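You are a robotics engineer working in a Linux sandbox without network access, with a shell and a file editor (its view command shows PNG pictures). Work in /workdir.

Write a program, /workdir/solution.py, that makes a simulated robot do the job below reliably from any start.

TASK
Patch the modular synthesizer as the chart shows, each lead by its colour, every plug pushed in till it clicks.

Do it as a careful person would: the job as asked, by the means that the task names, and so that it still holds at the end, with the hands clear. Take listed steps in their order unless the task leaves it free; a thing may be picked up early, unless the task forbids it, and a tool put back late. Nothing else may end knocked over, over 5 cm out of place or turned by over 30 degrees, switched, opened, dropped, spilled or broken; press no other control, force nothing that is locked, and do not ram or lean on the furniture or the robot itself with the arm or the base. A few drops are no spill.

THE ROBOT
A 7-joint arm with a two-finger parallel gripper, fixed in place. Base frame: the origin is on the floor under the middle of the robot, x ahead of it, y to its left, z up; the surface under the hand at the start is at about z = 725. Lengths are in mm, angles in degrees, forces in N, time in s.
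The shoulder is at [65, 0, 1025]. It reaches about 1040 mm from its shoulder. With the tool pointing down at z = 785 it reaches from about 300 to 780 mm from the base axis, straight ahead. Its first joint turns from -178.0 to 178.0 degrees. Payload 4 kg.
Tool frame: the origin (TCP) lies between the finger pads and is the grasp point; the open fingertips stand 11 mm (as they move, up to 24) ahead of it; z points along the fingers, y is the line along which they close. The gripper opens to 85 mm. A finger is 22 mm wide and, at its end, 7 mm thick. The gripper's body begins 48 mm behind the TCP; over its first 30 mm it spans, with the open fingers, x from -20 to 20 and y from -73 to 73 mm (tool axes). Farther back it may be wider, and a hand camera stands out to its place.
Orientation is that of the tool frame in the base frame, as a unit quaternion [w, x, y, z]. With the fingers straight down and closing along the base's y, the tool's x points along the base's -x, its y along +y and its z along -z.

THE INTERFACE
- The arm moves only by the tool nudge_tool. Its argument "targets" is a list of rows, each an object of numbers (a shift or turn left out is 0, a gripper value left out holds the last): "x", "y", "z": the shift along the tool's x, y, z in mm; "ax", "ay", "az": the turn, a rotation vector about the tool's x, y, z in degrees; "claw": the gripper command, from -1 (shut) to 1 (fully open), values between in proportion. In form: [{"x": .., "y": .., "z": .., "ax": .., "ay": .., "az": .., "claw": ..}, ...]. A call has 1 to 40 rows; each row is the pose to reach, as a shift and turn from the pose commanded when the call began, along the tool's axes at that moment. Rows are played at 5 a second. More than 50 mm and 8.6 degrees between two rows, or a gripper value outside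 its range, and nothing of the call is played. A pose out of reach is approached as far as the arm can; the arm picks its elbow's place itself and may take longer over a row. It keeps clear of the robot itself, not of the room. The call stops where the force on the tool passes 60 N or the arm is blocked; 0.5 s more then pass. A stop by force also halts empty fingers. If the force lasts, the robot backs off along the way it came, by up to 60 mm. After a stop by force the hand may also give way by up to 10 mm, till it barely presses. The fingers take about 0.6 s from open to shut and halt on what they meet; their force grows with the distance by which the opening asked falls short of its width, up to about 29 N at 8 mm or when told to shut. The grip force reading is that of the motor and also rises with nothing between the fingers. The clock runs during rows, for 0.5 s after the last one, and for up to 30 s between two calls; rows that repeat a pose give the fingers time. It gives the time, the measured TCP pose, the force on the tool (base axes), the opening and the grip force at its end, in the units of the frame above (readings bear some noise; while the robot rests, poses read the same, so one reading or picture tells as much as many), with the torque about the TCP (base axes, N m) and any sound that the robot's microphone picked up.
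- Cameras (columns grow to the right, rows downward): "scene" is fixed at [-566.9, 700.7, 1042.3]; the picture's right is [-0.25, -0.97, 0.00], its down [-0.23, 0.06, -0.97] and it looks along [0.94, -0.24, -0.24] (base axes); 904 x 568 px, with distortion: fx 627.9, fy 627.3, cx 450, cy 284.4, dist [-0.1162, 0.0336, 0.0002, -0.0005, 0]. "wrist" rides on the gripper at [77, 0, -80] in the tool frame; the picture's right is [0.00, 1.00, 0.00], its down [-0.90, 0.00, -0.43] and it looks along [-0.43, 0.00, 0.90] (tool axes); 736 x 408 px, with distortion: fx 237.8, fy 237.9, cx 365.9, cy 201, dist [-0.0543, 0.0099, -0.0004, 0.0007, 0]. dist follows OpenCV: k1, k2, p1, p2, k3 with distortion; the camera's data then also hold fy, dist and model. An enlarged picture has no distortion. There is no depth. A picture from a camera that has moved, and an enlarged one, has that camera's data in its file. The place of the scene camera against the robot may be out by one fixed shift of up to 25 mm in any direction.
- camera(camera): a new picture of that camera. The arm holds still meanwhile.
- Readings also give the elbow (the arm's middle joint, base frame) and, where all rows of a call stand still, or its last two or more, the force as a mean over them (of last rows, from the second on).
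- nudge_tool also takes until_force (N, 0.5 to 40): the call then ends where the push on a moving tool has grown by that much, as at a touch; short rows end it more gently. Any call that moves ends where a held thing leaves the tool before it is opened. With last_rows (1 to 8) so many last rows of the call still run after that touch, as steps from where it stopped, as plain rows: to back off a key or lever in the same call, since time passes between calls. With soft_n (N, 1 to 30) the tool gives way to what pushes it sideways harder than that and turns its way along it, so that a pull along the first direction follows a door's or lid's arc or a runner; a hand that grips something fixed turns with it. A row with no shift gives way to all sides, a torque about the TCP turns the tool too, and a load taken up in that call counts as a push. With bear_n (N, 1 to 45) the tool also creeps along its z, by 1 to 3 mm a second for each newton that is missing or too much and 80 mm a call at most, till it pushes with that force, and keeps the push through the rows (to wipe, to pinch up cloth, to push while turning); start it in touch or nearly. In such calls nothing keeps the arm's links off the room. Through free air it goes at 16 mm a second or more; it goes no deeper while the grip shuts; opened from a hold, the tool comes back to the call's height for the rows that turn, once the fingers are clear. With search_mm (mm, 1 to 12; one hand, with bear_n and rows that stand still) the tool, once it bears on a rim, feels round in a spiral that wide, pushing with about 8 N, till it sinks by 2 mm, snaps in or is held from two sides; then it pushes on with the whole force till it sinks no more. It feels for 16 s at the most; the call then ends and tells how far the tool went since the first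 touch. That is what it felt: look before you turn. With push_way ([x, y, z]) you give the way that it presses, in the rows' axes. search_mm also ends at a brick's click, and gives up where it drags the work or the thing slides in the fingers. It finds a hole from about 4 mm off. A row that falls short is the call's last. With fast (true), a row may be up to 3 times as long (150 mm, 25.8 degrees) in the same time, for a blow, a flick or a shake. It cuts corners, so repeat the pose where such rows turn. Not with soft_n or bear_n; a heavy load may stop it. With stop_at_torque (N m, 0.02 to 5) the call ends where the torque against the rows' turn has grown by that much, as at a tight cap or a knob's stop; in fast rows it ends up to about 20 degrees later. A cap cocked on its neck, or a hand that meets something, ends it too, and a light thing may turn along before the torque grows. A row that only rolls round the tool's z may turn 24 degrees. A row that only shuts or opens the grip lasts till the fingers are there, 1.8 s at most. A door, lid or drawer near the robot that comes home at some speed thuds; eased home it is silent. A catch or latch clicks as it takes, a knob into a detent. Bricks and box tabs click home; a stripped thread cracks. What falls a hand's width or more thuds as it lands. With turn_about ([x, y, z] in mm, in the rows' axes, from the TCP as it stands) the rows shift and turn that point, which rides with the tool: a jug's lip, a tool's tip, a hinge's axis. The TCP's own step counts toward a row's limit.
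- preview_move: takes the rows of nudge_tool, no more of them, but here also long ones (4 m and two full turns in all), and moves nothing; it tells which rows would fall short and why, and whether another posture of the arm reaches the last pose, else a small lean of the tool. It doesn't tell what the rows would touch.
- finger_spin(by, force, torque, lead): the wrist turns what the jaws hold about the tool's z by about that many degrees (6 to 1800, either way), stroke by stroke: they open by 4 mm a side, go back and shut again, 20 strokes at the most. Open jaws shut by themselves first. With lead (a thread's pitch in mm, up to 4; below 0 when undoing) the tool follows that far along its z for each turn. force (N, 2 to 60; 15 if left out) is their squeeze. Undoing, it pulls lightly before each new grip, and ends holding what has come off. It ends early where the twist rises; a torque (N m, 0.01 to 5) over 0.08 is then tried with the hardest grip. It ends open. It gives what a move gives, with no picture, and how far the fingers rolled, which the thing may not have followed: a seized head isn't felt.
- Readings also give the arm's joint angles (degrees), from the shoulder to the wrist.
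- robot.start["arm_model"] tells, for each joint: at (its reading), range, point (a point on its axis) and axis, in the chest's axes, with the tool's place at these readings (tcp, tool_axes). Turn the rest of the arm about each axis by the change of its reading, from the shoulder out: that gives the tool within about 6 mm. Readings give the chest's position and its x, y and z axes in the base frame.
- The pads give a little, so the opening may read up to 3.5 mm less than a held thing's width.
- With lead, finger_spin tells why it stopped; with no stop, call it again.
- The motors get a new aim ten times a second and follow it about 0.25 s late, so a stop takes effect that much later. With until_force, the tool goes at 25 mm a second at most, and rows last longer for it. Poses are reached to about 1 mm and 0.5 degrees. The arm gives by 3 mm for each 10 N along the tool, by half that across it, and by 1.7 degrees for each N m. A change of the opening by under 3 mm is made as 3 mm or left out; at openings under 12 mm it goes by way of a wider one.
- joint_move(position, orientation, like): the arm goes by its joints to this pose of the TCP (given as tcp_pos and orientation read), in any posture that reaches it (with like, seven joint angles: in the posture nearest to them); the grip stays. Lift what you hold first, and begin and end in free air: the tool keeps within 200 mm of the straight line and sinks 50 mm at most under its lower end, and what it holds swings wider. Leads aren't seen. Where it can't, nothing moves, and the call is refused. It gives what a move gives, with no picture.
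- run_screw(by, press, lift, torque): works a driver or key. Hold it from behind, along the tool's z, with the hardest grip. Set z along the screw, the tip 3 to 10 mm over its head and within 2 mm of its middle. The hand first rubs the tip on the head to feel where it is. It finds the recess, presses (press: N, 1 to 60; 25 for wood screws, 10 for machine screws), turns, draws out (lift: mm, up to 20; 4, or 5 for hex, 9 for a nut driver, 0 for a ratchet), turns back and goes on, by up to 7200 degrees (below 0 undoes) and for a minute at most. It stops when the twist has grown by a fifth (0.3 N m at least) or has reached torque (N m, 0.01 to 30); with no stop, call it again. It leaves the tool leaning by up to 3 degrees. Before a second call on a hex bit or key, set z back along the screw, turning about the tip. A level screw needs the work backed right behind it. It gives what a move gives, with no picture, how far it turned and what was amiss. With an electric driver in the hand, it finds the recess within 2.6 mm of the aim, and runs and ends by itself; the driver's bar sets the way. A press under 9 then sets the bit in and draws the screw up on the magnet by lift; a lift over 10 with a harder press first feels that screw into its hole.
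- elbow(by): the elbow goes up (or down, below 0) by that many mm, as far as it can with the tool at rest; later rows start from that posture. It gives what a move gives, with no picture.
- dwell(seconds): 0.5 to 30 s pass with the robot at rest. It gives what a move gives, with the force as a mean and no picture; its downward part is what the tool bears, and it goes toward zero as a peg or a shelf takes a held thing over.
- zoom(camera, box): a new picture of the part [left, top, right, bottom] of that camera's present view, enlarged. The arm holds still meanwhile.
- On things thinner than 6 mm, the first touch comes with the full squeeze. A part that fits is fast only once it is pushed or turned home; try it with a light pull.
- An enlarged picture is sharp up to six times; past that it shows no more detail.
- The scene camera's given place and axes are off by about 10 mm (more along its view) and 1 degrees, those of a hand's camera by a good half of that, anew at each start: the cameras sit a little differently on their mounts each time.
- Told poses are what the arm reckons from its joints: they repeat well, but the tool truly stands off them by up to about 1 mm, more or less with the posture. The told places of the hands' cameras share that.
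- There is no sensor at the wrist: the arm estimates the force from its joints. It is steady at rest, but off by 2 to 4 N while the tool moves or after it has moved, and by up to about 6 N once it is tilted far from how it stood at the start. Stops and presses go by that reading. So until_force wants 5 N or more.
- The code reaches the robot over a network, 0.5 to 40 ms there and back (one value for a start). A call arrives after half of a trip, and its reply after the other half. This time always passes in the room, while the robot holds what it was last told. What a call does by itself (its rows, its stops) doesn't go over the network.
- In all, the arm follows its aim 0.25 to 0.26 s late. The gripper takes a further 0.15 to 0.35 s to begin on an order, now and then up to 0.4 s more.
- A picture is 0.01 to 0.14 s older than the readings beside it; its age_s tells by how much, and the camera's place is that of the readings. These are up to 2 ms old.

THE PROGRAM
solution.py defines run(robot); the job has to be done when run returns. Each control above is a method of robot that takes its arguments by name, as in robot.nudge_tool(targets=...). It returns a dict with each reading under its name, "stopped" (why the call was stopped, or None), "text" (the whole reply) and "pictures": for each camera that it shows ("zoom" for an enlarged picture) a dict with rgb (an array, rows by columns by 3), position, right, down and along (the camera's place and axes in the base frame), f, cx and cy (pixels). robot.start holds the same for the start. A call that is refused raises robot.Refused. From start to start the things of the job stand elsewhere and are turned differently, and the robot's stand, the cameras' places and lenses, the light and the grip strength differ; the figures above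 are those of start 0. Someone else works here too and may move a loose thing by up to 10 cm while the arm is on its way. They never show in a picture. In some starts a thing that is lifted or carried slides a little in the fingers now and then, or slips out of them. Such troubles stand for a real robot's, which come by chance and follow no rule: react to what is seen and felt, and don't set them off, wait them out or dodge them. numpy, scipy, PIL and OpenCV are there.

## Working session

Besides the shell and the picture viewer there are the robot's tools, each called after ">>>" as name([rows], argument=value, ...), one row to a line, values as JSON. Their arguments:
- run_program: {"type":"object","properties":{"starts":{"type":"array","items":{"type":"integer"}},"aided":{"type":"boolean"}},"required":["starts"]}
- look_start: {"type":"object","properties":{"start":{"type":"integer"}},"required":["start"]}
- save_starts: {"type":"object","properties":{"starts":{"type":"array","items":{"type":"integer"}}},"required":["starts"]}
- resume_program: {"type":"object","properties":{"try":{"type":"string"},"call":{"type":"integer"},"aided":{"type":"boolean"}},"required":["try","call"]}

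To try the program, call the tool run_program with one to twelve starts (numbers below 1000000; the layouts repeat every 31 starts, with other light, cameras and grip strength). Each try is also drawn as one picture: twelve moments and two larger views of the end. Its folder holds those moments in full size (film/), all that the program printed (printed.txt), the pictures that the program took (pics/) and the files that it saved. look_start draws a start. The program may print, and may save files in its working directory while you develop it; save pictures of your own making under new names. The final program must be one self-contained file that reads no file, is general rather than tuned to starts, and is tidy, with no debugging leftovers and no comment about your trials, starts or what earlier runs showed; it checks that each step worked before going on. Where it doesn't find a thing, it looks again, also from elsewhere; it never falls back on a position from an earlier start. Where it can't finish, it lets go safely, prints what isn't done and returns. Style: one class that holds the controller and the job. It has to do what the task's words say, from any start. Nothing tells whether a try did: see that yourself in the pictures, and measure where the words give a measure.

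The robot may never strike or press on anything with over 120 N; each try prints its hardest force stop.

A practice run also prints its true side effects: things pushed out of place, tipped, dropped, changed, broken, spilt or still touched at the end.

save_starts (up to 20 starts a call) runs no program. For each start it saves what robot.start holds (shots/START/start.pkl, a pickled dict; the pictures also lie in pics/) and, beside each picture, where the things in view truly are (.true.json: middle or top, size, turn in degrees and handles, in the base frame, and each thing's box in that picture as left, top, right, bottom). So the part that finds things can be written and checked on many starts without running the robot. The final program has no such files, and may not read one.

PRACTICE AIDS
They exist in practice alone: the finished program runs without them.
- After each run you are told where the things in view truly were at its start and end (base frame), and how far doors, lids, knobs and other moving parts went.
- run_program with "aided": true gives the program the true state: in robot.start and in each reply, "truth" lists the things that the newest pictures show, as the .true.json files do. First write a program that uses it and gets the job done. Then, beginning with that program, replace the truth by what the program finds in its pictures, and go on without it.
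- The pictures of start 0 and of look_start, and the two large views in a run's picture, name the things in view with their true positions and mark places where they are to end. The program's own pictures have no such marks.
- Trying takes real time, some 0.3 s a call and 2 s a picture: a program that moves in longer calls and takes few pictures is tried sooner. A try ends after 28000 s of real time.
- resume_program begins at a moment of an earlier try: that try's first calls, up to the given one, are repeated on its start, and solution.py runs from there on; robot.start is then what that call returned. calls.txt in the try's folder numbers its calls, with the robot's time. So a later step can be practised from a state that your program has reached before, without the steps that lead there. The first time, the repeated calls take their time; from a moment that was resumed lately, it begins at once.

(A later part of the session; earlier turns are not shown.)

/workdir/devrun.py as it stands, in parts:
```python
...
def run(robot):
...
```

```bash
cd /workdir; sed -n 1520,1880p core.py
```

```text
                                                        np.arange(24) * np.pi / 12))
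        middles = self.on_table(np.column_stack([u, v, 0 * u + 7]))
        ways = np.column_stack([np.cos(heading), np.sin(heading), 0 * u])
        backward = np.maximum(np.sum((middle - middles) * ways, 1), 0)
        cost = 0.15 * norm(middles - middle) + 0.2 * between(ways, way) + 0.15 * backward
        for before, _ in self.tried:
            cost += 0.5 * np.maximum(50 - norm(middles - before), 0)
        others = [place for c in self.loose if c != colour and self.missing(c) for _, place in self.loose[c][:2]]
        for other in others + self.uneven:
            cost += 3 * np.maximum(55 - norm(middles - other), 0)
        if self.tether is None:
            trailing = self.bench_place(middles - 180 * ways)[:, 1]
            cost += 1.5 * (np.maximum(-110 - self.bench_place(middles)[:, 1], 0) + np.maximum(-160 - trailing, 0))
        else:
            apart = norm((middles - self.tether)[:, :2])
            cost += (np.maximum(norm(middles - 60 * ways - self.tether) - 200, 0) + np.maximum(apart - 205, 0)
                     + 0.6 * np.maximum(np.abs(apart - 155) - 28, 0)
                     + 3 * np.maximum(norm(middles - norm(held[0]) * ways - self.tether) - self.slack, 0))
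        body = middles[:, None] + np.array([-45, -30, -15, 0, 15, 30])[:, None] * ways[:, None]
        cost[(self.clearance(body + 20 * UP).min(1) < 24) | (self.bench_place(middles)[:, 1] < -156)] = np.inf
        cost += np.maximum(-160 - self.bench_place(body)[..., 1].min(1), 0) + 2.5 * len(self.plugged) * (np.abs(u) < 190)
        best = np.argsort(cost)[:900]
        middles, ways, cost = middles[best], ways[best], cost[best]
        beside = (middles[:, None, None] + np.arange(-20, 21, 4)[:, None] * ways[:, None, None]
                  + np.arange(-20, 21, 4)[:, None, None] * np.cross(ways, UP)[:, None, None])
        cost += 200 * self.clutter(self.overview, beside - 4 * UP, self.patch).mean((1, 2))
        for swung in (-0.3, 0.3):
            p, r = self.holding(self.in_hand(33), middles, frame(ways @ about_z(swung), UP))
            q, cramped = self.postures(p, r)
            cost += (0.4 * np.where(q[..., 5] * near[5] > 0, cramped, cramped + 150).min(1)
                     + 10 * np.maximum(0.5 - self.room(p, r, OPEN), 0))
        p, r = self.holding(held, middles, frame(ways, np.sign(held[1][0]) * UP))
        p[:, 2] += np.clip(1 - self.room(p, r, OPEN), 0, 12)
        q, reach = self.posture(p, r, near)
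        cost += reach + self.brushing(p, r, OPEN) + np.where(self.room(p, r, OPEN) > 0, 0, np.inf)
        return [(cost[k], p[k], r[k], q[k]) for k in np.argsort(cost)[np.r_[:32:4, 32:300:30]] if np.isfinite(cost[k])]

    def as_laid(self, colour, held, pose):
        """The plug as it lies on the table between the fingers."""
        p, r = pose
        middle, way = p + r @ held[0], unit(np.cross(r[:, 1], UP))
        return dict(colour=colour, middle=middle + UP * (6 - self.table_place(middle)[2]), way=way * np.sign(way @ r @ held[1]))

    def regrips(self, plug, plans, start, near):
        """Yields the grasps of those plans that the arm can carry out, starting with the fingers astride the plug."""
        for _, grasp, seating in plans:
            q = self.can_follow(near, start, [(grasp['p'], grasp['r'])], False)
            if q is not None and self.goes_on(plug['colour'], grasp, seating, q):
                yield grasp

    def way_to_table(self, colour, held, start, near, onward=False):
        """A path to just over a place where the held plug can be laid down, and the pose that lays it there.

        With onward, places from which the fingers can go straight on to plug it in come first.
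        """
        first = None
        for cost, p, r, q in self.resting_places(colour, held, start, near):
            path = self.route(start, near, (p + 35 * UP - 25 * r @ held[1], r), q, HOLDING)
            q = self.can_follow(near, start, path and path + [(p, r)])
            if q is None:
                continue
            plug, first = self.as_laid(colour, held, (p, r)), first or (path, (p, r))
            if not onward or any(self.regrips(plug, self.direct_plans(plug, q, r[:, 1])[:6:2], (p, r), q)):
                self.note('   to table', cost, self.table_place(p), r @ held[1] @ level_axes(self.yaw), onward)
                return path, (p, r)
        self.note('   no onward place', first is not None)
        return first

    # ---- Taking a plug

    def holds(self):
        """Whether the fingers are shut on a plug's barrel."""
        return 9 < self.reading['opening'] < 13.5

    def go_over(self, colour, plans):
        """Goes to the hovering pose of the cheapest plan that the arm can carry out; gives its grasp, or None."""
        for cost, grasp, seating in sorted(plans, key=lambda plan: plan[0]):
            there = self.route(self.aim, self.joints(), (grasp['hover'], grasp['r']), grasp['q'], OPEN)
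            q = self.can_follow(self.joints(), self.aim, there and there + [(grasp['p'], grasp['r'])])
            if q is not None and self.goes_on(colour, grasp, seating, q) and self.travel(there):
                self.among_cables = True
                self.raise_elbow()
                self.note('plan', cost, grasp['angle'], grasp['q'], seating and (seating['jack'], seating['lean'], seating['twist']))
                if self.in_reach([(grasp['p'], grasp['r'])]):
                    return grasp
        return None

    def nearest_grasp(self, plug, angle):
        """The grasp of the plug, at about this angle, that is most like the way the hand stands; or None."""
        def swing(grasp):
            return np.degrees(norm(rotvec(self.aim[1].T @ grasp['r'])))

        angles = [a for a in {*STEEPNESS, *FROM_ABOVE} if abs(a - angle) <= 15]
        return min((g for g in self.grasps(plug, angles, self.joints()) if swing(g) < 35), default=None,
                   key=lambda g: g['cost'] + swing(g) + abs(g['angle'] - angle))

    def descend(self, grasp):
        """Brings the open fingers down to a grasp, feeling for what is in the way; tells whether they got there."""
        back, self.aim = unit(grasp['hover'] - grasp['p']), self.pose()
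        near = grasp['p'] + back * np.clip((self.aim[0] - grasp['p']) @ back, 20, 38)
        arrived = (self.glide((near, grasp['r']), step=18)
                   and self.move((grasp['p'], grasp['r']), step=5, settle=1, until_force=12))
        self.note('at grasp', (self.pose()[0] - grasp['p']) @ level_axes(self.yaw), self.force())
        return arrived or norm(self.pose()[0] - grasp['p']) < 3.5

    def skim(self, grasp):
        """Goes to a grasp near by, the fingers astride the lead and just clear of what it lies on."""
        p, r = (np.array(part) for part in zip(*self.rows(self.aim, [(grasp['p'], grasp['r'])], 12, 6)))
        p[:, 2] += np.clip(2 - self.room(p, r, OPEN), 0, 12)
        path = list(zip(p, r)) + [(grasp['p'], grasp['r'])]
        if self.room(p, r, OPEN).min() > -1 and self.in_reach(path):
            self.move(*path, settle=1, until_force=16)
        self.note('skimmed', grasp['angle'], (self.pose()[0] - grasp['p']) @ level_axes(self.yaw), self.force())
        return self.off((grasp['p'], grasp['r'])) < 9

    def straddle(self, plug, grasp):
        """Brings the open fingers astride a plug: straight down or, if something lies beside it, along its lead."""
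        for along in (0, -30, 30):
            offset = along * unit(plug['way'] * [1, 1, 0])
            aside = dict(grasp, p=grasp['p'] + offset, hover=grasp['hover'] + offset)
            if along and (self.room(aside['p'][None], grasp['r'][None], OPEN)[0] < -1.2
                          or not self.in_reach([(aside['p'], grasp['r'])])):
                continue
            if self.descend(aside):
                return not along or self.skim(grasp)
            self.shift(22 * unit(grasp['hover'] - grasp['p']))
        return False

    def pinches_cable(self, colour):
        """Whether the shut fingers hold a cable, and not that of another lead."""
        if not 1 < self.reading['opening'] < 13.5:
            return False
        p, r = self.pose()
        view = self.close_up(p + 10 * r[:, 2], 50)
        slit = sheet(p + 12 * r[:, 0], r[:, 1], r[:, 2], np.arange(-1., 1.1), np.arange(-10., 26))
        tints = {c: sample(self.tint(view, c), view, slit) for c in self.patch if c != 'white'}
        vivid = sample(view['hsv'], view, slit)[..., 1] > 0.5 * (colour == 'white')
        shares = {c: np.mean(tint * vivid) for c, tint in tints.items()}
        self.note('slit', shares)
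        self.show('slit_' + colour, view, dots=slit[::5, 1])
        return max(shares.values()) < shares.get(colour, 0) + 0.15

    def raise_grip(self):
        """Lifts what the shut fingers hold; tells whether it came along."""
        lifted = self.shift(50 * UP)
        self.trail = []
        return lifted

    def seek_behind(self, plug):
        """Opens the fingers, backs them along the lead and looks for a plug that has slid away. Gives it, or None."""
        self.fingers(OPEN)
        p, r = self.aim
        back = 10 * UP - 35 * unit(plug['way'] * [1, 1, 0])
        self.shift(back if self.room((p + back)[None], r[None], OPEN)[0] > 0 else 20 * UP)
        found = self.examine(plug['colour'], plug['middle'] - 12 * plug['way'], 45.)
        self.note('SOUGHT', found and (found['match'], found['flat'], (found['middle'] - plug['middle']) @ r, between(found['way'], plug['way'])))
        return found

    def follow(self, plug, angle):
        """Brings the fingers to a plug that has moved; tells whether they got there."""
        grasp = self.nearest_grasp(plug, angle)
        return grasp is not None and self.skim(grasp)

    def lift(self, plug, angle):
        """Shuts the fingers that stand astride a plug, at about this angle, and lifts it. Gives the hold, or None."""
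        for tries in (1, 2, 3):
            if self.has_moved(plug):
                self.follow(plug, angle)
            p, r = self.pose()
            opening = self.fingers(0)
            self.note('shut', opening, self.reading['finger_force'])
            held = r.T @ (plug['middle'] - p) * [1, 0, 1], unit(r.T @ plug['way'] * [1, 0, 1]), 0.
            if self.holds():
                return self.look_at_held(plug['colour'], held)[0] if self.raise_grip() else None
            if opening > HOLDING:
                self.tried += [(plug['middle'], r)] * 2
                return None
            if self.table_place(plug['middle'])[2] > 20 and self.pinches_cable(plug['colour']):
                return held if self.raise_grip() else None
            plug = tries < 3 and self.seek_behind(plug)
            if not (plug and self.follow(plug, angle)):
                break
        return None

    def take(self, plug):
        """Takes a loose plug by its barrel or, if there is no way to, by its cable. Gives the hold, or None."""
        colour = plug['colour']
        for _ in range(3):
            plans = self.direct_plans(plug, self.joints()) + self.indirect_plans(plug, self.joints())
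            grasp = self.go_over(colour, [plan for plan in plans if plan[0] + 50 * self.covered(plug) < 240])
            if grasp is None:
                break
            self.tried.append((plug['middle'], grasp['r']))
            if not self.look_again(plug):
                return None
            grasp = self.nearest_grasp(plug, grasp['angle'])
            if grasp:
                return self.lift(plug, grasp['angle']) if self.straddle(plug, grasp) else None
        return self.take_by_cable(plug)

    def view_cable(self, colour, start, way, length, middle, half_width):
        """Points along the cable that leaves start along way, as pictures of middle show it; their clearness; the pictures."""
        views = []

        def unlike_before(towards, r):
            return (sum(3 * np.maximum(30 - between(towards, view['eye'] - middle), 0) for view in views)
                    + 40 * np.maximum(-r[..., 0] @ way, 0))

        for _ in range(3):
            if self.look_at(middle, 270, unlike_before, above=20.):
                views.append(self.close_up(middle, half_width))
        points, clear = self.trace_cable(views, colour, start, way, length) if len(views) > 1 else ([], [])
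        self.note('CABLE', clear, len(points) and self.table_place(points[::3]))
        [self.show('cable_%d' % i, v, dots=points) for i, v in enumerate(views)]  #dev
        return points, clear, views

    def pinches(self, colour, traced, k, towards):
        """(cost, grasp) for pinching a traced cable at its point k, deep between the pads. Its loose end lies towards 1 or -1."""
        points, clear, views = traced
        if clear[k - 1:k + 2].mean() < 0.25 or clear[:k + 1].mean() < 0.2:
            return []
        along = towards * unit(points[k + 1] - points[k - 1])
        piece = dict(middle=points[k] + 3 * along, way=along)
        beside = sheet(points[k], along, unit(np.cross(along, UP)), np.arange(-11., 12), np.arange(-16., 17))
        crowded = min(self.clutter(view, beside, set(self.patch) - {colour}).mean() for view in views)
        plans = []
        for grasp in self.grasps(piece, (65, 90, 115, -90), self.joints())[:3]:
            p, r = grasp['p'] + np.arange(2., 15, 2)[:, None] * grasp['r'][:, 2], grasp['r']
            depth = 2 * np.cumprod(self.room(p, np.tile(r, (len(p), 1, 1)), OPEN) > 1).sum()
            grasp.update(p=grasp['p'] + depth * r[:, 2], length=8 * k, along=along)
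            plans.append((grasp['cost'] + 300 * crowded + 30 * (grasp['angle'] < 0) + 25 * np.sum(clear[:k] < 0.15)
                          + self.tried_before(piece, grasp), grasp))
        return plans

    def pinch(self, colour, plans):
        """Shuts the fingers on a cable as the cheapest plan has it; gives the grasp, or None."""
        grasp = self.go_over(colour, [(*plan, None) for plan in sorted(plans, key=lambda plan: plan[0])[:10]])
        if grasp is None:
            return None
        self.tried.append((grasp['p'] + 12 * grasp['r'][:, 2], grasp['r']))
        if not self.descend(grasp) and self.off((grasp['p'], grasp['r'])) > 10:
            return None
        self.fingers(0)
        self.note('pinched', self.reading['opening'], grasp['length'])
        return grasp if self.pinches_cable(colour) else None

    def take_by_cable(self, plug):
        """Pinches the cable near a loose plug. Gives a hold for where the plug then is, or None."""
        colour, start, plans = plug['colour'], plug['middle'] - 23 * plug['way'], []
        traced = self.view_cable(colour, start, -plug['way'], 150, start - 40 * plug['way'], 240)
        for k in range(1, len(traced[0]) - 1, 2):
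            for cost, grasp in self.pinches(colour, traced, k, -1):
                chord = grasp['r'].T @ (plug['middle'] - traced[0][k]) * [1, 0, 1]
                grasp['held'] = grasp['r'].T @ (plug['middle'] - grasp['p']), unit(chord), 0.
                plans.append((cost + 4 * k, grasp))
        grasp = self.pinch(colour, plans)
        if grasp is None:
            return None
        self.slack = min(self.slack, TETHER - grasp['length'])
        return grasp['held'] if self.raise_grip() else None

    def haul(self, colour):
        """Fishes out a plug that can't be seen or taken, by its cable, and lays it on the open table."""
        middle = self.on_table([self.table_place(self.tether)[0], -70, 50])
        traced = self.view_cable(colour, self.tether, self.normal(), CABLE - 70, middle, 400)
        grasp = self.pinch(colour, [(cost + 4 * abs(k - 32), dict(grasp, held=None))
                                    for k in range(14, len(traced[0]) - 1, 2)
                                    if self.bench_place(traced[0][k])[1] > -172 or self.support(traced[0][k]) > 20
                                    for cost, grasp in self.pinches(colour, traced, k, 1)])
        for cost, p, r, end in sorted(self.swings(grasp), key=lambda swing: swing[0])[:40] if grasp else ():
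            path = list(zip(p, r))
            if self.room(p, r, OPEN).min() > 3 and self.can_follow(self.joints(), self.aim, path) is not None:
                self.note('HAUL', cost, self.table_place(self.aim[0]), self.table_place(p[[2, -3, -1]]), self.table_place(end))
                self.travel(path, 25, 7)
                self.loose[colour], self.unlifted = [(1., end)], 0
                self.show('scene', None)
                break
        self.withdraw()

    def swings(self, grasp):
        """Yields the ways to lift a pinched cable, swing it round its plugged end and lower it.

        Each has a cost, the tool's places and axes, and where the loose plug will then lie.
        """
        (p0, r0), floor = self.aim, self.on_table([0, 0, 6])[2]
        leash, tail = min(0.82 * grasp['length'], self.slack), CABLE - grasp['length']
        out, along = (p0 - self.tether) * [1, 1, 0], unit(grasp['along'] * [1, 1, 0])
        spread, swung, high = np.array([(.2, 0, .4), (.6, 0, .75), (1, .1, 1), (1, .3, 1), (1, .5, 1), (1, .7, 1),
                                        (1, .85, .6), (1, 1, 0)]).T
        for angle, share, roll in product(np.radians([-150, -120, -90, -60, -35, 35, 60, 90, 120, 150]), (.55, .7, .85),
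                                          np.radians([-60, 0, 60])):
            reach = norm(out) + spread * (share * leash - norm(out))
            low = np.where(swung < 0.5, p0[2], floor + 70)
            p = self.tether + reach[:, None] * (about_z(angle * swung) @ unit(out))
            p[:, 2] = low + high * np.maximum(self.tether[2] + leash * np.sqrt(1 - share ** 2) - low, 0)
            rolls, end = about_z((0.6 * angle + roll) * swung), p0 + (tail + 40) * along
            for bight in p + 45 * rolls @ along:
                lag, behind = np.sqrt(max(tail ** 2 - (bight[2] - floor) ** 2, 0)), (end - bight) * [1, 1, 0]
                end = np.r_[(bight + unit(behind) * min(norm(behind), lag))[:2], floor]
            yield (3 * max(-135 - self.bench_place(end)[1], 0) + 2 * max(50 - self.clearance(end + 45 * UP), 0)
                   + 0.5 * max(abs(norm((end - self.tether)[:2]) - 165) - 25, 0) + 12 * abs(angle) + 8 * abs(roll)
                   + 60 * max(1 - self.clearance(p[-1]) / 70, 0)), p, rolls @ r0, end

    def lay_down(self, colour, held, onward=False):
        """Lays the held plug on the table or, if there is no way to, on what is below; tells whether it is on the table."""
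        self.raise_elbow()
        for tries in (1, 2, 3):
            way = self.way_to_table(colour, held, self.aim, self.joints(), onward)
            there = way is not None and self.travel(way[0], 25, 7)
            if there:
                self.raise_elbow()
                self.move((way[1][0] + 12 * UP, way[1][1]), way[1], step=5, settle=1, until_force=11)
                self.note('down', self.off(way[1]), self.pose()[0][2] - way[1][0][2], self.reading['opening'])
                if self.pose()[0][2] < way[1][0][2] + 4.5 or tries == 3 or not self.holds():
                    break
                self.uneven.append(way[1][0] + way[1][1] @ held[0])
                self.shift(40 * UP)
            elif self.trail and tries < 3:
                self.retrace()
            else:
                p, r = self.aim[0] - np.arange(0, 300, 4.)[:, None] * UP, self.aim[1]
                free = np.cumprod(self.room(p, np.tile(r, (len(p), 1, 1)), OPEN) > 2).sum()
                self.move((p[max(free - 1, 0)], r), step=5, until_force=11)
                break
        self.note('laid', there, self.table_place(self.pose()[0] + self.pose()[1] @ held[0]), self.force())
        self.loose[colour] = [(1., self.pose()[0] + self.pose()[1] @ held[0])]
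        return there and self.off(way[1]) < 12 and self.reading['opening'] > 1

    def regrip(self, colour, held):
        """Lays the held plug down and takes it again from behind; the fingers stay round it. Gives the hold, or None."""
        if not self.lay_down(colour, held, self.holds() and held[1][0] > 0):
            return None
        by_barrel = self.holds()
        self.fingers(CAGE if by_barrel else OPEN)
        self.slack = self.slack if by_barrel else TETHER
        (p, r), q = self.pose(), self.joints()
        plug = self.as_laid(colour, held, (p, r)) if by_barrel else self.examine(colour, p + r @ held[0], 45.)
        self.note('REGRIP', plug and (plug.get('match'), self.table_place(plug['middle']), plug['way'] @ level_axes(self.yaw)))
        if not plug:
            return None
        plans = self.direct_plans(plug, q, r[:, 1]) + ([] if by_barrel else self.indirect_plans(plug, q, r[:, 1]))
        for grasp in self.regrips(plug, plans, self.aim, q):
            if self.in_reach([(grasp['p'], grasp['r'])]):
                self.tried.append((plug['middle'], grasp['r']))
                return self.lift(plug, grasp['angle']) if self.skim(grasp) else None
        return None

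    def fit_held(self, view, colour, middle, way, y):
        """Where a picture shows the plug that was last at this place between the pads, which close along y.

        Gives its middle, its way, and how well it shows. If it shows well nowhere, it is left where it was.
        """
        across = unit(np.cross(y, way))
        tinted = None if colour == 'white' else colour

        def likeness(middles, ways, gap):
            """Edges across the plug count extra, as the pads' edges run along it wherever it is."""
            edges, parts = self.edge_match(view, middles, ways, gap)
            return (self.plug_match(view, tinted, middles, ways, gap) + 0.1 * edges[:, parts == POINT].mean(1)
                    + 0.4 * np.minimum(edges[:, parts == INNER].mean(1), 0.15))
```

```bash
cd /workdir; sed -n 1880,2222p core.py
```

```text
        def merit(fit):
            return fit[2] + likeness(fit[0][None], fit[1][None], 0.8)[0]

        best = kept = self.trace_plug(view, middle, way, [0.3 * way, 0.2 * across, 0.4 * y], [0.008 * across, 0.01 * y])
        highest = merit(kept) + 0.12
        near = np.arange(-9, 12.1, 0.75), np.arange(-36, 55, 3), [0], [-0.6, 0, 0.6], [0]
        deep = np.arange(-12, 12.1, 1.), np.arange(-32, 49, 4), [0], [0], np.arange(-12, 12.1, 2.)
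        skewed = np.arange(-20, 12.1, 1.), np.arange(-40, 81, 4), [-18, -13, -8, -4, 0, 4, 8, 13, 18], [0], [0]
        for ranges, gap, skewing in ((near, 0.8, 0.02), (deep, 0.8, 0.02), (skewed, 1., 0.05)):
            slide, tilt, skew, side, depth = (a.reshape(-1, 1) for a in np.meshgrid(*ranges))
            ways = unit(np.cos(np.radians(tilt)) * way + np.sin(np.radians(tilt)) * across + np.radians(skew) * y)
            middles = middle - 6 * way + (6 + slide) * ways + side * y + depth * across
            score = likeness(middles, ways, gap)
            score -= 0.04 * np.sqrt((np.abs(slide) + np.abs(depth)) / 3 + np.abs(tilt) / 8.6)[:, 0]
            for _ in range(3):
                k = score.argmax()
                aside = unit(np.cross(y, ways[k]))
                fit = self.trace_plug(view, middles[k], ways[k], [2 * ways[k], 1.2 * aside, 0.6 * y],
                                      [0.08 * aside, skewing * y])
                value = merit(fit) - 0.002 * between(fit[1], way) - 0.006 * abs(depth[k, 0])
                if value > highest:
                    best, highest = fit, value
                score[norm(middles + TIP * ways - middles[k] - TIP * ways[k]) < 3] = -np.inf
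            if best[2] > 0.6 and merit(best) > 1.25:
                break
        return best if best[2] > 0.5 else kept

    def look_at_held(self, colour, held):
        """The hold as a picture shows it (the plug's middle and way, and how well it shows), and the picture."""
        p, r = self.pose()
        view = self.close_up(p + r @ (held[0] + 3 * held[1]), 58)
        middle, way, match = self.fit_held(view, colour, p + r @ held[0], r @ held[1], r[:, 1])
        now = r.T @ (middle - p), r.T @ way, match
        self.note('held', match, 'tip', now[0] + TIP * now[1], 'angle', np.degrees(np.arctan2(now[1][0], now[1][2])), np.degrees(now[1][1]), 'was', held[0] + TIP * held[1], np.degrees(np.arctan2(held[1][0], held[1][2])))
        self.show('held_' + colour, view, [(match, middle, way)])
        return now, view

    # ---- Plugging in

    def fit_for_jack(self, held):
        """Whether the plug stands far enough and straight enough out of the fingers to be plugged in."""
        middle, way = held[:2]
        return self.holds() and between(way, UP) < 52 and way[0] > 0 and abs(way[1]) < 0.17 and middle[2] + TIP * way[2] > 37

    def tip_place(self, held, jack):
        """Where the held plug's tip is, from the jack, in the panel's axes."""
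        p, r = self.pose()
        return (p + r @ (held[0] + TIP * held[1]) - self.on_panel(JACKS[jack])) @ panel_axes(self.yaw)

    def lined_up(self, held, target):
        """The pose that stands the held plug square to the panel with its tip at target."""
        n = self.normal()
        return self.holding(held, target + TIP * n, frame(-n, np.cross(self.aim[1][:, 1], -n)))

    def hole_in(self, view, jack):
        """Where a picture shows the jack, on the panel, or None."""
        rings = self.find_rings(view, 5, [jack], 0.55)
        return self.onto_panel(view, rays(view, rings[jack])[0]) if rings else None

    def onto_panel(self, view, ray):
        return view['eye'] + ray * ((self.origin - view['eye']) @ self.normal()) / (ray @ self.normal())

    def enter(self, colour, jack, held):
        """Sets the held plug's pin into the jack and pushes. Tells whether it is in, and gives the hold."""
        n, hole = self.normal(), self.on_panel(JACKS[jack])
        aim = np.zeros(3)
        if not self.glide(self.lined_up(held, hole + 50 * n), step=18):
            return False, held
        self.move(self.lined_up(held, hole + 12 * n), step=5, settle=1, until_force=12)
        for count, (lengthwise, sideways) in enumerate(((1.5, 0), (-3, 0), (1.5, 1.5), (0, -3), (0, 0))):
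            if not self.holds():
                break
            held, view = self.look_at_held(colour, held)
            if not self.fit_for_jack(held) or (held[2] < 0.45 and count >= 2):
                break
            seen, self.aim = self.hole_in(view, jack), self.pose()
            if seen is not None and not aim.any():
                aim = (seen - hole) * max(0.7, 1 - 0.6 / norm(seen - hole))
            place = self.tip_place(held, jack) - aim @ panel_axes(self.yaw)
            if norm(place[:2]) > 0.7 or place[2] > 16:
                self.move(self.lined_up(held, hole + aim + 8 * n), step=4, settle=1, until_force=12)
            self.note('above', self.tip_place(held, jack), seen is not None, aim @ panel_axes(self.yaw), self.force() @ panel_axes(self.yaw))
            if self.tip_place(held, jack)[2] > 16:
                break
            self.move(self.lined_up(held, hole + aim - 9 * n), step=2.5, settle=1, until_force=8)
            self.note('touch', self.tip_place(held, jack), self.force() @ panel_axes(self.yaw), self.reading.get('heard'))
            firm = self.tip_place(held, jack)[2] < -3 and self.push(held, jack, 20)
            if self.clicked:
                return True, held
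            held, view = self.look_at_held(colour, held)
            height = self.tip_place(held, jack)[2]
            self.note('stands', firm, height)
            if firm and (height < -5.5 or held[2] < 0.45):
                return True, held
            seen = self.hole_in(view, jack)
            p, r = self.pose()
            tip = p + r @ (held[0] + TIP * held[1])
            if seen is not None and held[2] > 0.45 and abs(height) < 5.5:
                miss = self.onto_panel(view, tip - view['eye']) - seen
                aim = tip - height * n - hole - miss
                self.note('missed by', miss @ panel_axes(self.yaw))
            else:
                aim = aim + lengthwise * np.cross(n, r[:, 1]) + sideways * r[:, 1]
            self.move((p + (10 - min(height, 0)) * n, r), step=5, settle=1)
        return False, held

    def push(self, held, jack, most):
        """Pushes the plug on, twisting it to and fro, till just past its click, or till it slides or won't give.

        Tells whether it clicked or stood firm against the push.
        """
        n, hole, hardest = self.normal(), self.on_panel(JACKS[jack]), 0
        along = self.aim[1][:, 2]
        onward = -n + 0.4 * (along - n * (along @ n))
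        for shift in [-n * (self.tip_place(held, jack)[2] + DETENT) + 3.5 * onward] + [2.5 * onward] * 6:
            p, r = self.aim[0] + shift, self.aim[1]
            twists, home = [turn(np.radians(angle) * n) for angle in (5, -5, 0)], self.clicked
            self.move(*[(hole + twist @ (p - hole), twist @ r) for twist in twists], step=3, swing=5, settle=1)
            self.note('push', self.tip_place(held, jack), self.force() @ panel_axes(self.yaw), self.reading.get('heard'))
            hardest = max(hardest, self.force() @ n)
            if home or hardest > most or self.tip_place(held, jack)[2] < -SEATED - 1:
                break
        self.move(self.pose(), step=3)
        return self.clicked or hardest > 12

    def press_home(self, jack, grips=4):
        """Grips a plug that stands in its jack afresh, by its barrel or behind that, and pushes till it clicks.

        Tells whether a plug does stand there.
        """
        for angle, behind, most in ((20, 0, 24), (8, 11, 32), (25, -2, 26), (8, 13, 38))[:grips]:
            if self.clicked:
                break
            self.fingers(OPEN)
            middle, way = self.in_hand(30)
            swing = turn([0, np.radians(angle - 30), 0])
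            held = [0, 0, 20] + swing @ (middle + behind * way - [0, 0, 20]), swing @ way
            if self.move(self.lined_up(held, self.on_panel(JACKS[jack] - DETENT * UP)), step=5, settle=1, until_force=16):
                opening = self.fingers(0)
                self.note('regripped in jack', angle, behind, opening)
                if behind == 0 and opening < 9:
                    return False
                if 3.5 < opening < 13.5:
                    self.push(held, jack, most)
        return True

    def go_over_jack(self, jacks, held, avoid=()):
        """Carries the hand to over one of the jacks; gives the seating, or None. Leans near avoid are costly."""
        seatings = [(s['cost'] + self.jack_cost(jack, jacks, self.aim[0])
                     + sum(40 * (between(s['r'][:, 1], other) < 35) for other in avoid), s)
                    for jack in jacks for s in self.seatings(jack, held, self.aim[1], self.joints())[::2]]
        for cost, seating in sorted(seatings, key=lambda pair: pair[0])[:12]:
            onward, seat = self.way_to_jack(self.aim, self.joints(), seating), (seating['p'], seating['r'])
            if self.can_follow(self.joints(), self.aim, onward and onward + [seat]) is not None and self.travel(onward, 25, 7):
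                self.among_cables = True
                self.raise_elbow()
                self.note('carry', seating['jack'], seating['lean'], seating['twist'], cost, self.joints())
                if self.in_reach([seat]):
                    return seating
        return None

    def insert(self, colour, held):
        """Carries the held plug to one of the jacks and pushes it home. Gives the hold if it still has it, or None."""
        missed = []
        while len(missed) < 2 and self.fit_for_jack(held) and held[2] > 0.42:
            seating = self.go_over_jack(self.missing(colour), held, missed)
            if seating is None:
                break
            view = self.picture()
            self.show('over', view)
            if self.has_shifted(view):
                continue
            jack, self.clicked = seating['jack'], False
            entered, held = self.enter(colour, jack, held)
            if entered:
                if self.press_home(jack):
                    self.plugged[jack], self.tried = colour, []
                    self.unclicked |= set() if self.clicked else {jack}
                self.note('INSERTED' if self.clicked else 'UNCLICKED', colour, jack, jack in self.plugged, self.joints(), self.reading['t'])
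                return None
            self.note('NOT ENTERED', self.reading['opening'])
            self.misses, self.shaken = self.misses + 1, True
            self.shift(np.clip(80 - self.tip_place(held, jack)[2], 5, 80) * self.normal())
            if not self.holds():
                self.unsure = True
                return None
            missed.append(seating['r'][:, 1])
            held = self.look_at_held(colour, held)[0]
        return held

    # ---- The job

    def pick_up(self, colour):
        """Finds a loose plug of the colour and takes it. Gives the hold, or None."""
        doubtful = []
        if self.tether is not None and self.unlifted >= 2:
            self.haul(colour)
        for plugs in self.find_plugs(colour):
            costs = [min([plan[0] for plan in self.direct_plans(plug, self.joints())] + [170]) + 100 * self.covered(plug)
                     for plug in plugs]
            self.note('costs', costs, [self.covered(plug) for plug in plugs])
            for plug in (plugs[k] for k in np.argsort(costs)):
                if plug['flat'] or self.confirm(plug):
                    return self.take(plug)
                untried = all(norm(plug['middle'] - middle) > 25 for middle, _ in self.tried)
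                if untried and (plug['match'] > 0.6 or self.unlifted > 3):
                    doubtful.append(plug)
        if doubtful:
            return self.take(max(doubtful, key=lambda plug: plug['match']))
        self.unlifted += 1
        return None

    def plug_in(self, colour):
        """Makes one attempt to put a loose plug of the colour into a jack that the chart gives it."""
        twin = [jack for jack in self.patch[colour] if jack in self.plugged]
        self.tether, self.slack = self.on_panel(JACKS[twin[0]] + 35 * UP) if twin else None, TETHER
        self.note('=====', colour, self.missing(colour), self.reading['t'])
        held = self.pick_up(colour)
        self.unlifted = 0 if held else self.unlifted + 1
        for regrips in range(4):
            held = held and self.insert(colour, held)
            if held is None or self.reading['opening'] < 1:
                break
            if regrips == 3 or self.misses >= 2:
                self.lay_down(colour, held)
                break
            held = self.regrip(colour, held)
        self.tether, self.misses, self.uneven = None, 0, []
        self.withdraw()
        self.show('scene', None)

    def seat_match(self, view, jack, colour):
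        """How well a picture shows a plug in the jack: by nine depths from fully in to the catch, by u and by v."""
        ticks = np.linspace(-1.2, 1.2, 5)
        places = np.array([(u, v, TIP - depth) for depth in np.linspace(SEATED, DETENT, 9) for u in ticks for v in ticks])
        middles, ways = self.on_panel(JACKS[jack] + places), np.tile(-self.normal(), (len(places), 1))
        edges, parts = self.edge_match(view, middles, ways, 0.8)
        match = edges[:, ~np.isin(parts, (METAL, POINT))].mean(1)
        if colour != 'white':
            match = 0.45 * match + 0.55 * self.colour_match(view, colour, middles, ways, 0.8)
        return match.reshape(9, 5, 5)

    def judge_seat(self, jack, colour, views, popped):
        """Notes whether the pictures show a plug in the jack, and whether it is fully in."""
        match = np.array([self.seat_match(view, jack, colour) for view in views])
        by_depth = np.maximum(match, 0).mean(0).max((1, 2))
        shows = np.sort(match[:, ::2, 1:4, 1:4].max((2, 3)), 0)[-2:].mean(0)[[0, 2, 4]].max()
        suspect = popped or jack in self.unclicked
        proud = by_depth[3:].max() > by_depth[:3].max() + (0 if suspect else 0.025)
        self.note('seat', jack, colour, shows, by_depth, proud, jack in self.plugged)
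        if shows > 0.38:
            self.plugged[jack] = colour
        elif shows < (0.19 if suspect else 0.12):
            self.plugged.pop(jack, None)
        if jack in self.plugged and proud and shows > 0.19:
            self.unclicked.add(jack)
        elif jack not in self.plugged or jack in self.pushed_again:
            self.unclicked.discard(jack)

    def inspect(self):
        """Looks at the panel from several sides; notes which plugs are in, and which of them aren't fully in."""
        views, popped = [], self.popped
        self.popped = self.unsure = False
        self.follow_panel()
        for towards in np.array([(0, .1, 1), (-.8, -.3, 1), (0, -1.3, 1), (.8, -.3, 1)]) @ level_axes(self.yaw).T:
            self.look_at(self.origin, 270, lambda t, r: 2 * between(t, towards), tilts=(0, 18, 34, 48))
            views.append(self.close_up(self.origin + 10 * UP, 185))
            self.show('inspect', views[-1])
        for colour, jacks in self.patch.items():
            for jack in jacks:
                self.judge_seat(jack, colour, views, popped)

    def push_again(self, jack):
        """Goes back to a plug that stands in its jack short of the click, and presses it home."""
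        colour, held, self.clicked = self.plugged.pop(jack), self.in_hand(25), False
        self.note('REPAIR', colour, jack)
        self.pushed_again.append(jack)
        stands = True
        if self.go_over_jack([jack], held) and self.glide(self.lined_up(held, self.on_panel(JACKS[jack] + 50 * UP)), step=18):
            stands = self.press_home(jack, 2 * self.pushed_again.count(jack))
        if stands:
            self.plugged[jack] = colour
        if self.clicked or not stands:
            self.unclicked.discard(jack)
        self.withdraw()

    def missing(self, colour):
        return [jack for jack in self.patch[colour] if jack not in self.plugged]

    def turn_of(self, colour):
        """Leads that lie in front of the panel go first, before other leads hang over them."""
        places = [(*self.table_place(place), like) for like, place in self.loose.get(colour, [])[:2]]
        return min((abs(u) + 0.5 * v + 500 * max(0.5 - like, 0) for u, v, _, like in places), default=np.inf)

    def patch_all(self):
        """Plugs in what is missing and checks the panel, till a check finds nothing amiss or the time is up."""
        attempts, last, checked = dict.fromkeys(self.patch, 0), None, False
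        while self.reading['t'] < TIME_LIMIT:
            waiting = [colour for colour in attempts if self.missing(colour)]
            doubtful = [jack for jack in sorted(self.unclicked) if self.pushed_again.count(jack) < 3]
            if self.popped or self.unsure or not (waiting or checked):
                self.inspect()
                checked = True
            elif self.shaken:
                self.follow_panel()
            elif waiting:
                colour = min(waiting, key=lambda c: (attempts[c] // 8, len(self.missing(c)), c != last, self.turn_of(c)))
                self.tried, self.unlifted = (self.tried[-7:], self.unlifted) if colour == last else ([], 0)
                self.plug_in(colour)
                attempts[colour], last, checked = attempts[colour] + 1, colour, False
                self.unsure |= attempts[colour] % 8 == 6
                if not self.plugged and sum(attempts.values()) % 5 == 0 and not self.find_synthesizer():
                    break
            elif doubtful:
                self.push_again(doubtful[0])
                checked = False
            else:
                break

    def run(self):
        self.fingers(OPEN)
        if not self.find_synthesizer():
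            print('Nothing is patched: the synthesizer was not found.')
        elif not self.read_chart():
            print('Nothing is patched: the chart could not be read.')
        else:
            for u, v in ((240, -30), (0, -130), (-240, -30)):
                self.look_at(self.on_table([u, v, 0]), 330)
                self.survey()
            self.patch_all()
            self.look_at(self.origin, 430, tilts=(0, 18))
            self.report()

    def report(self):
        faults = [f'the {colour} lead is not in the jack at column {jack[0] + 1}, row {jack[1] + 1}'
                  for colour in self.patch for jack in self.missing(colour)]
        faults += [f'the plug at column {column + 1}, row {row + 1} has not clicked' for column, row in self.unclicked]
        print('Not done: ' + '; '.join(faults) + '.' if faults else f'All {len(self.plugged)} plugs are in.')


def run(robot):
    Patcher(robot).run()
```

```bash
cd /workdir; cat >> exp.py <<'EOF'

def short(c):
    import core
    core.TIME_LIMIT=230.
    c.run()
EOF
echo short > mode.txt; head -5 exp.py; grep -h "=====" runs/024_start5[789]/log.txt | head -4
```

```text
from devrun import *
def retake(c,colour,angles):
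    c.withdraw(); c.tried=[]
    keep=core.FROM_ABOVE; core.FROM_ABOVE=angles
    dp=c.direct_plans; c.direct_plans=lambda *a,**k: []
60 ===== red ((2 1) (4 0)) 57.70
99 ===== red ((2 1)) 105.00
147 ===== orange ((4 2) (5 0)) 171.00
208 ===== orange ((4 2)) 269.50
```

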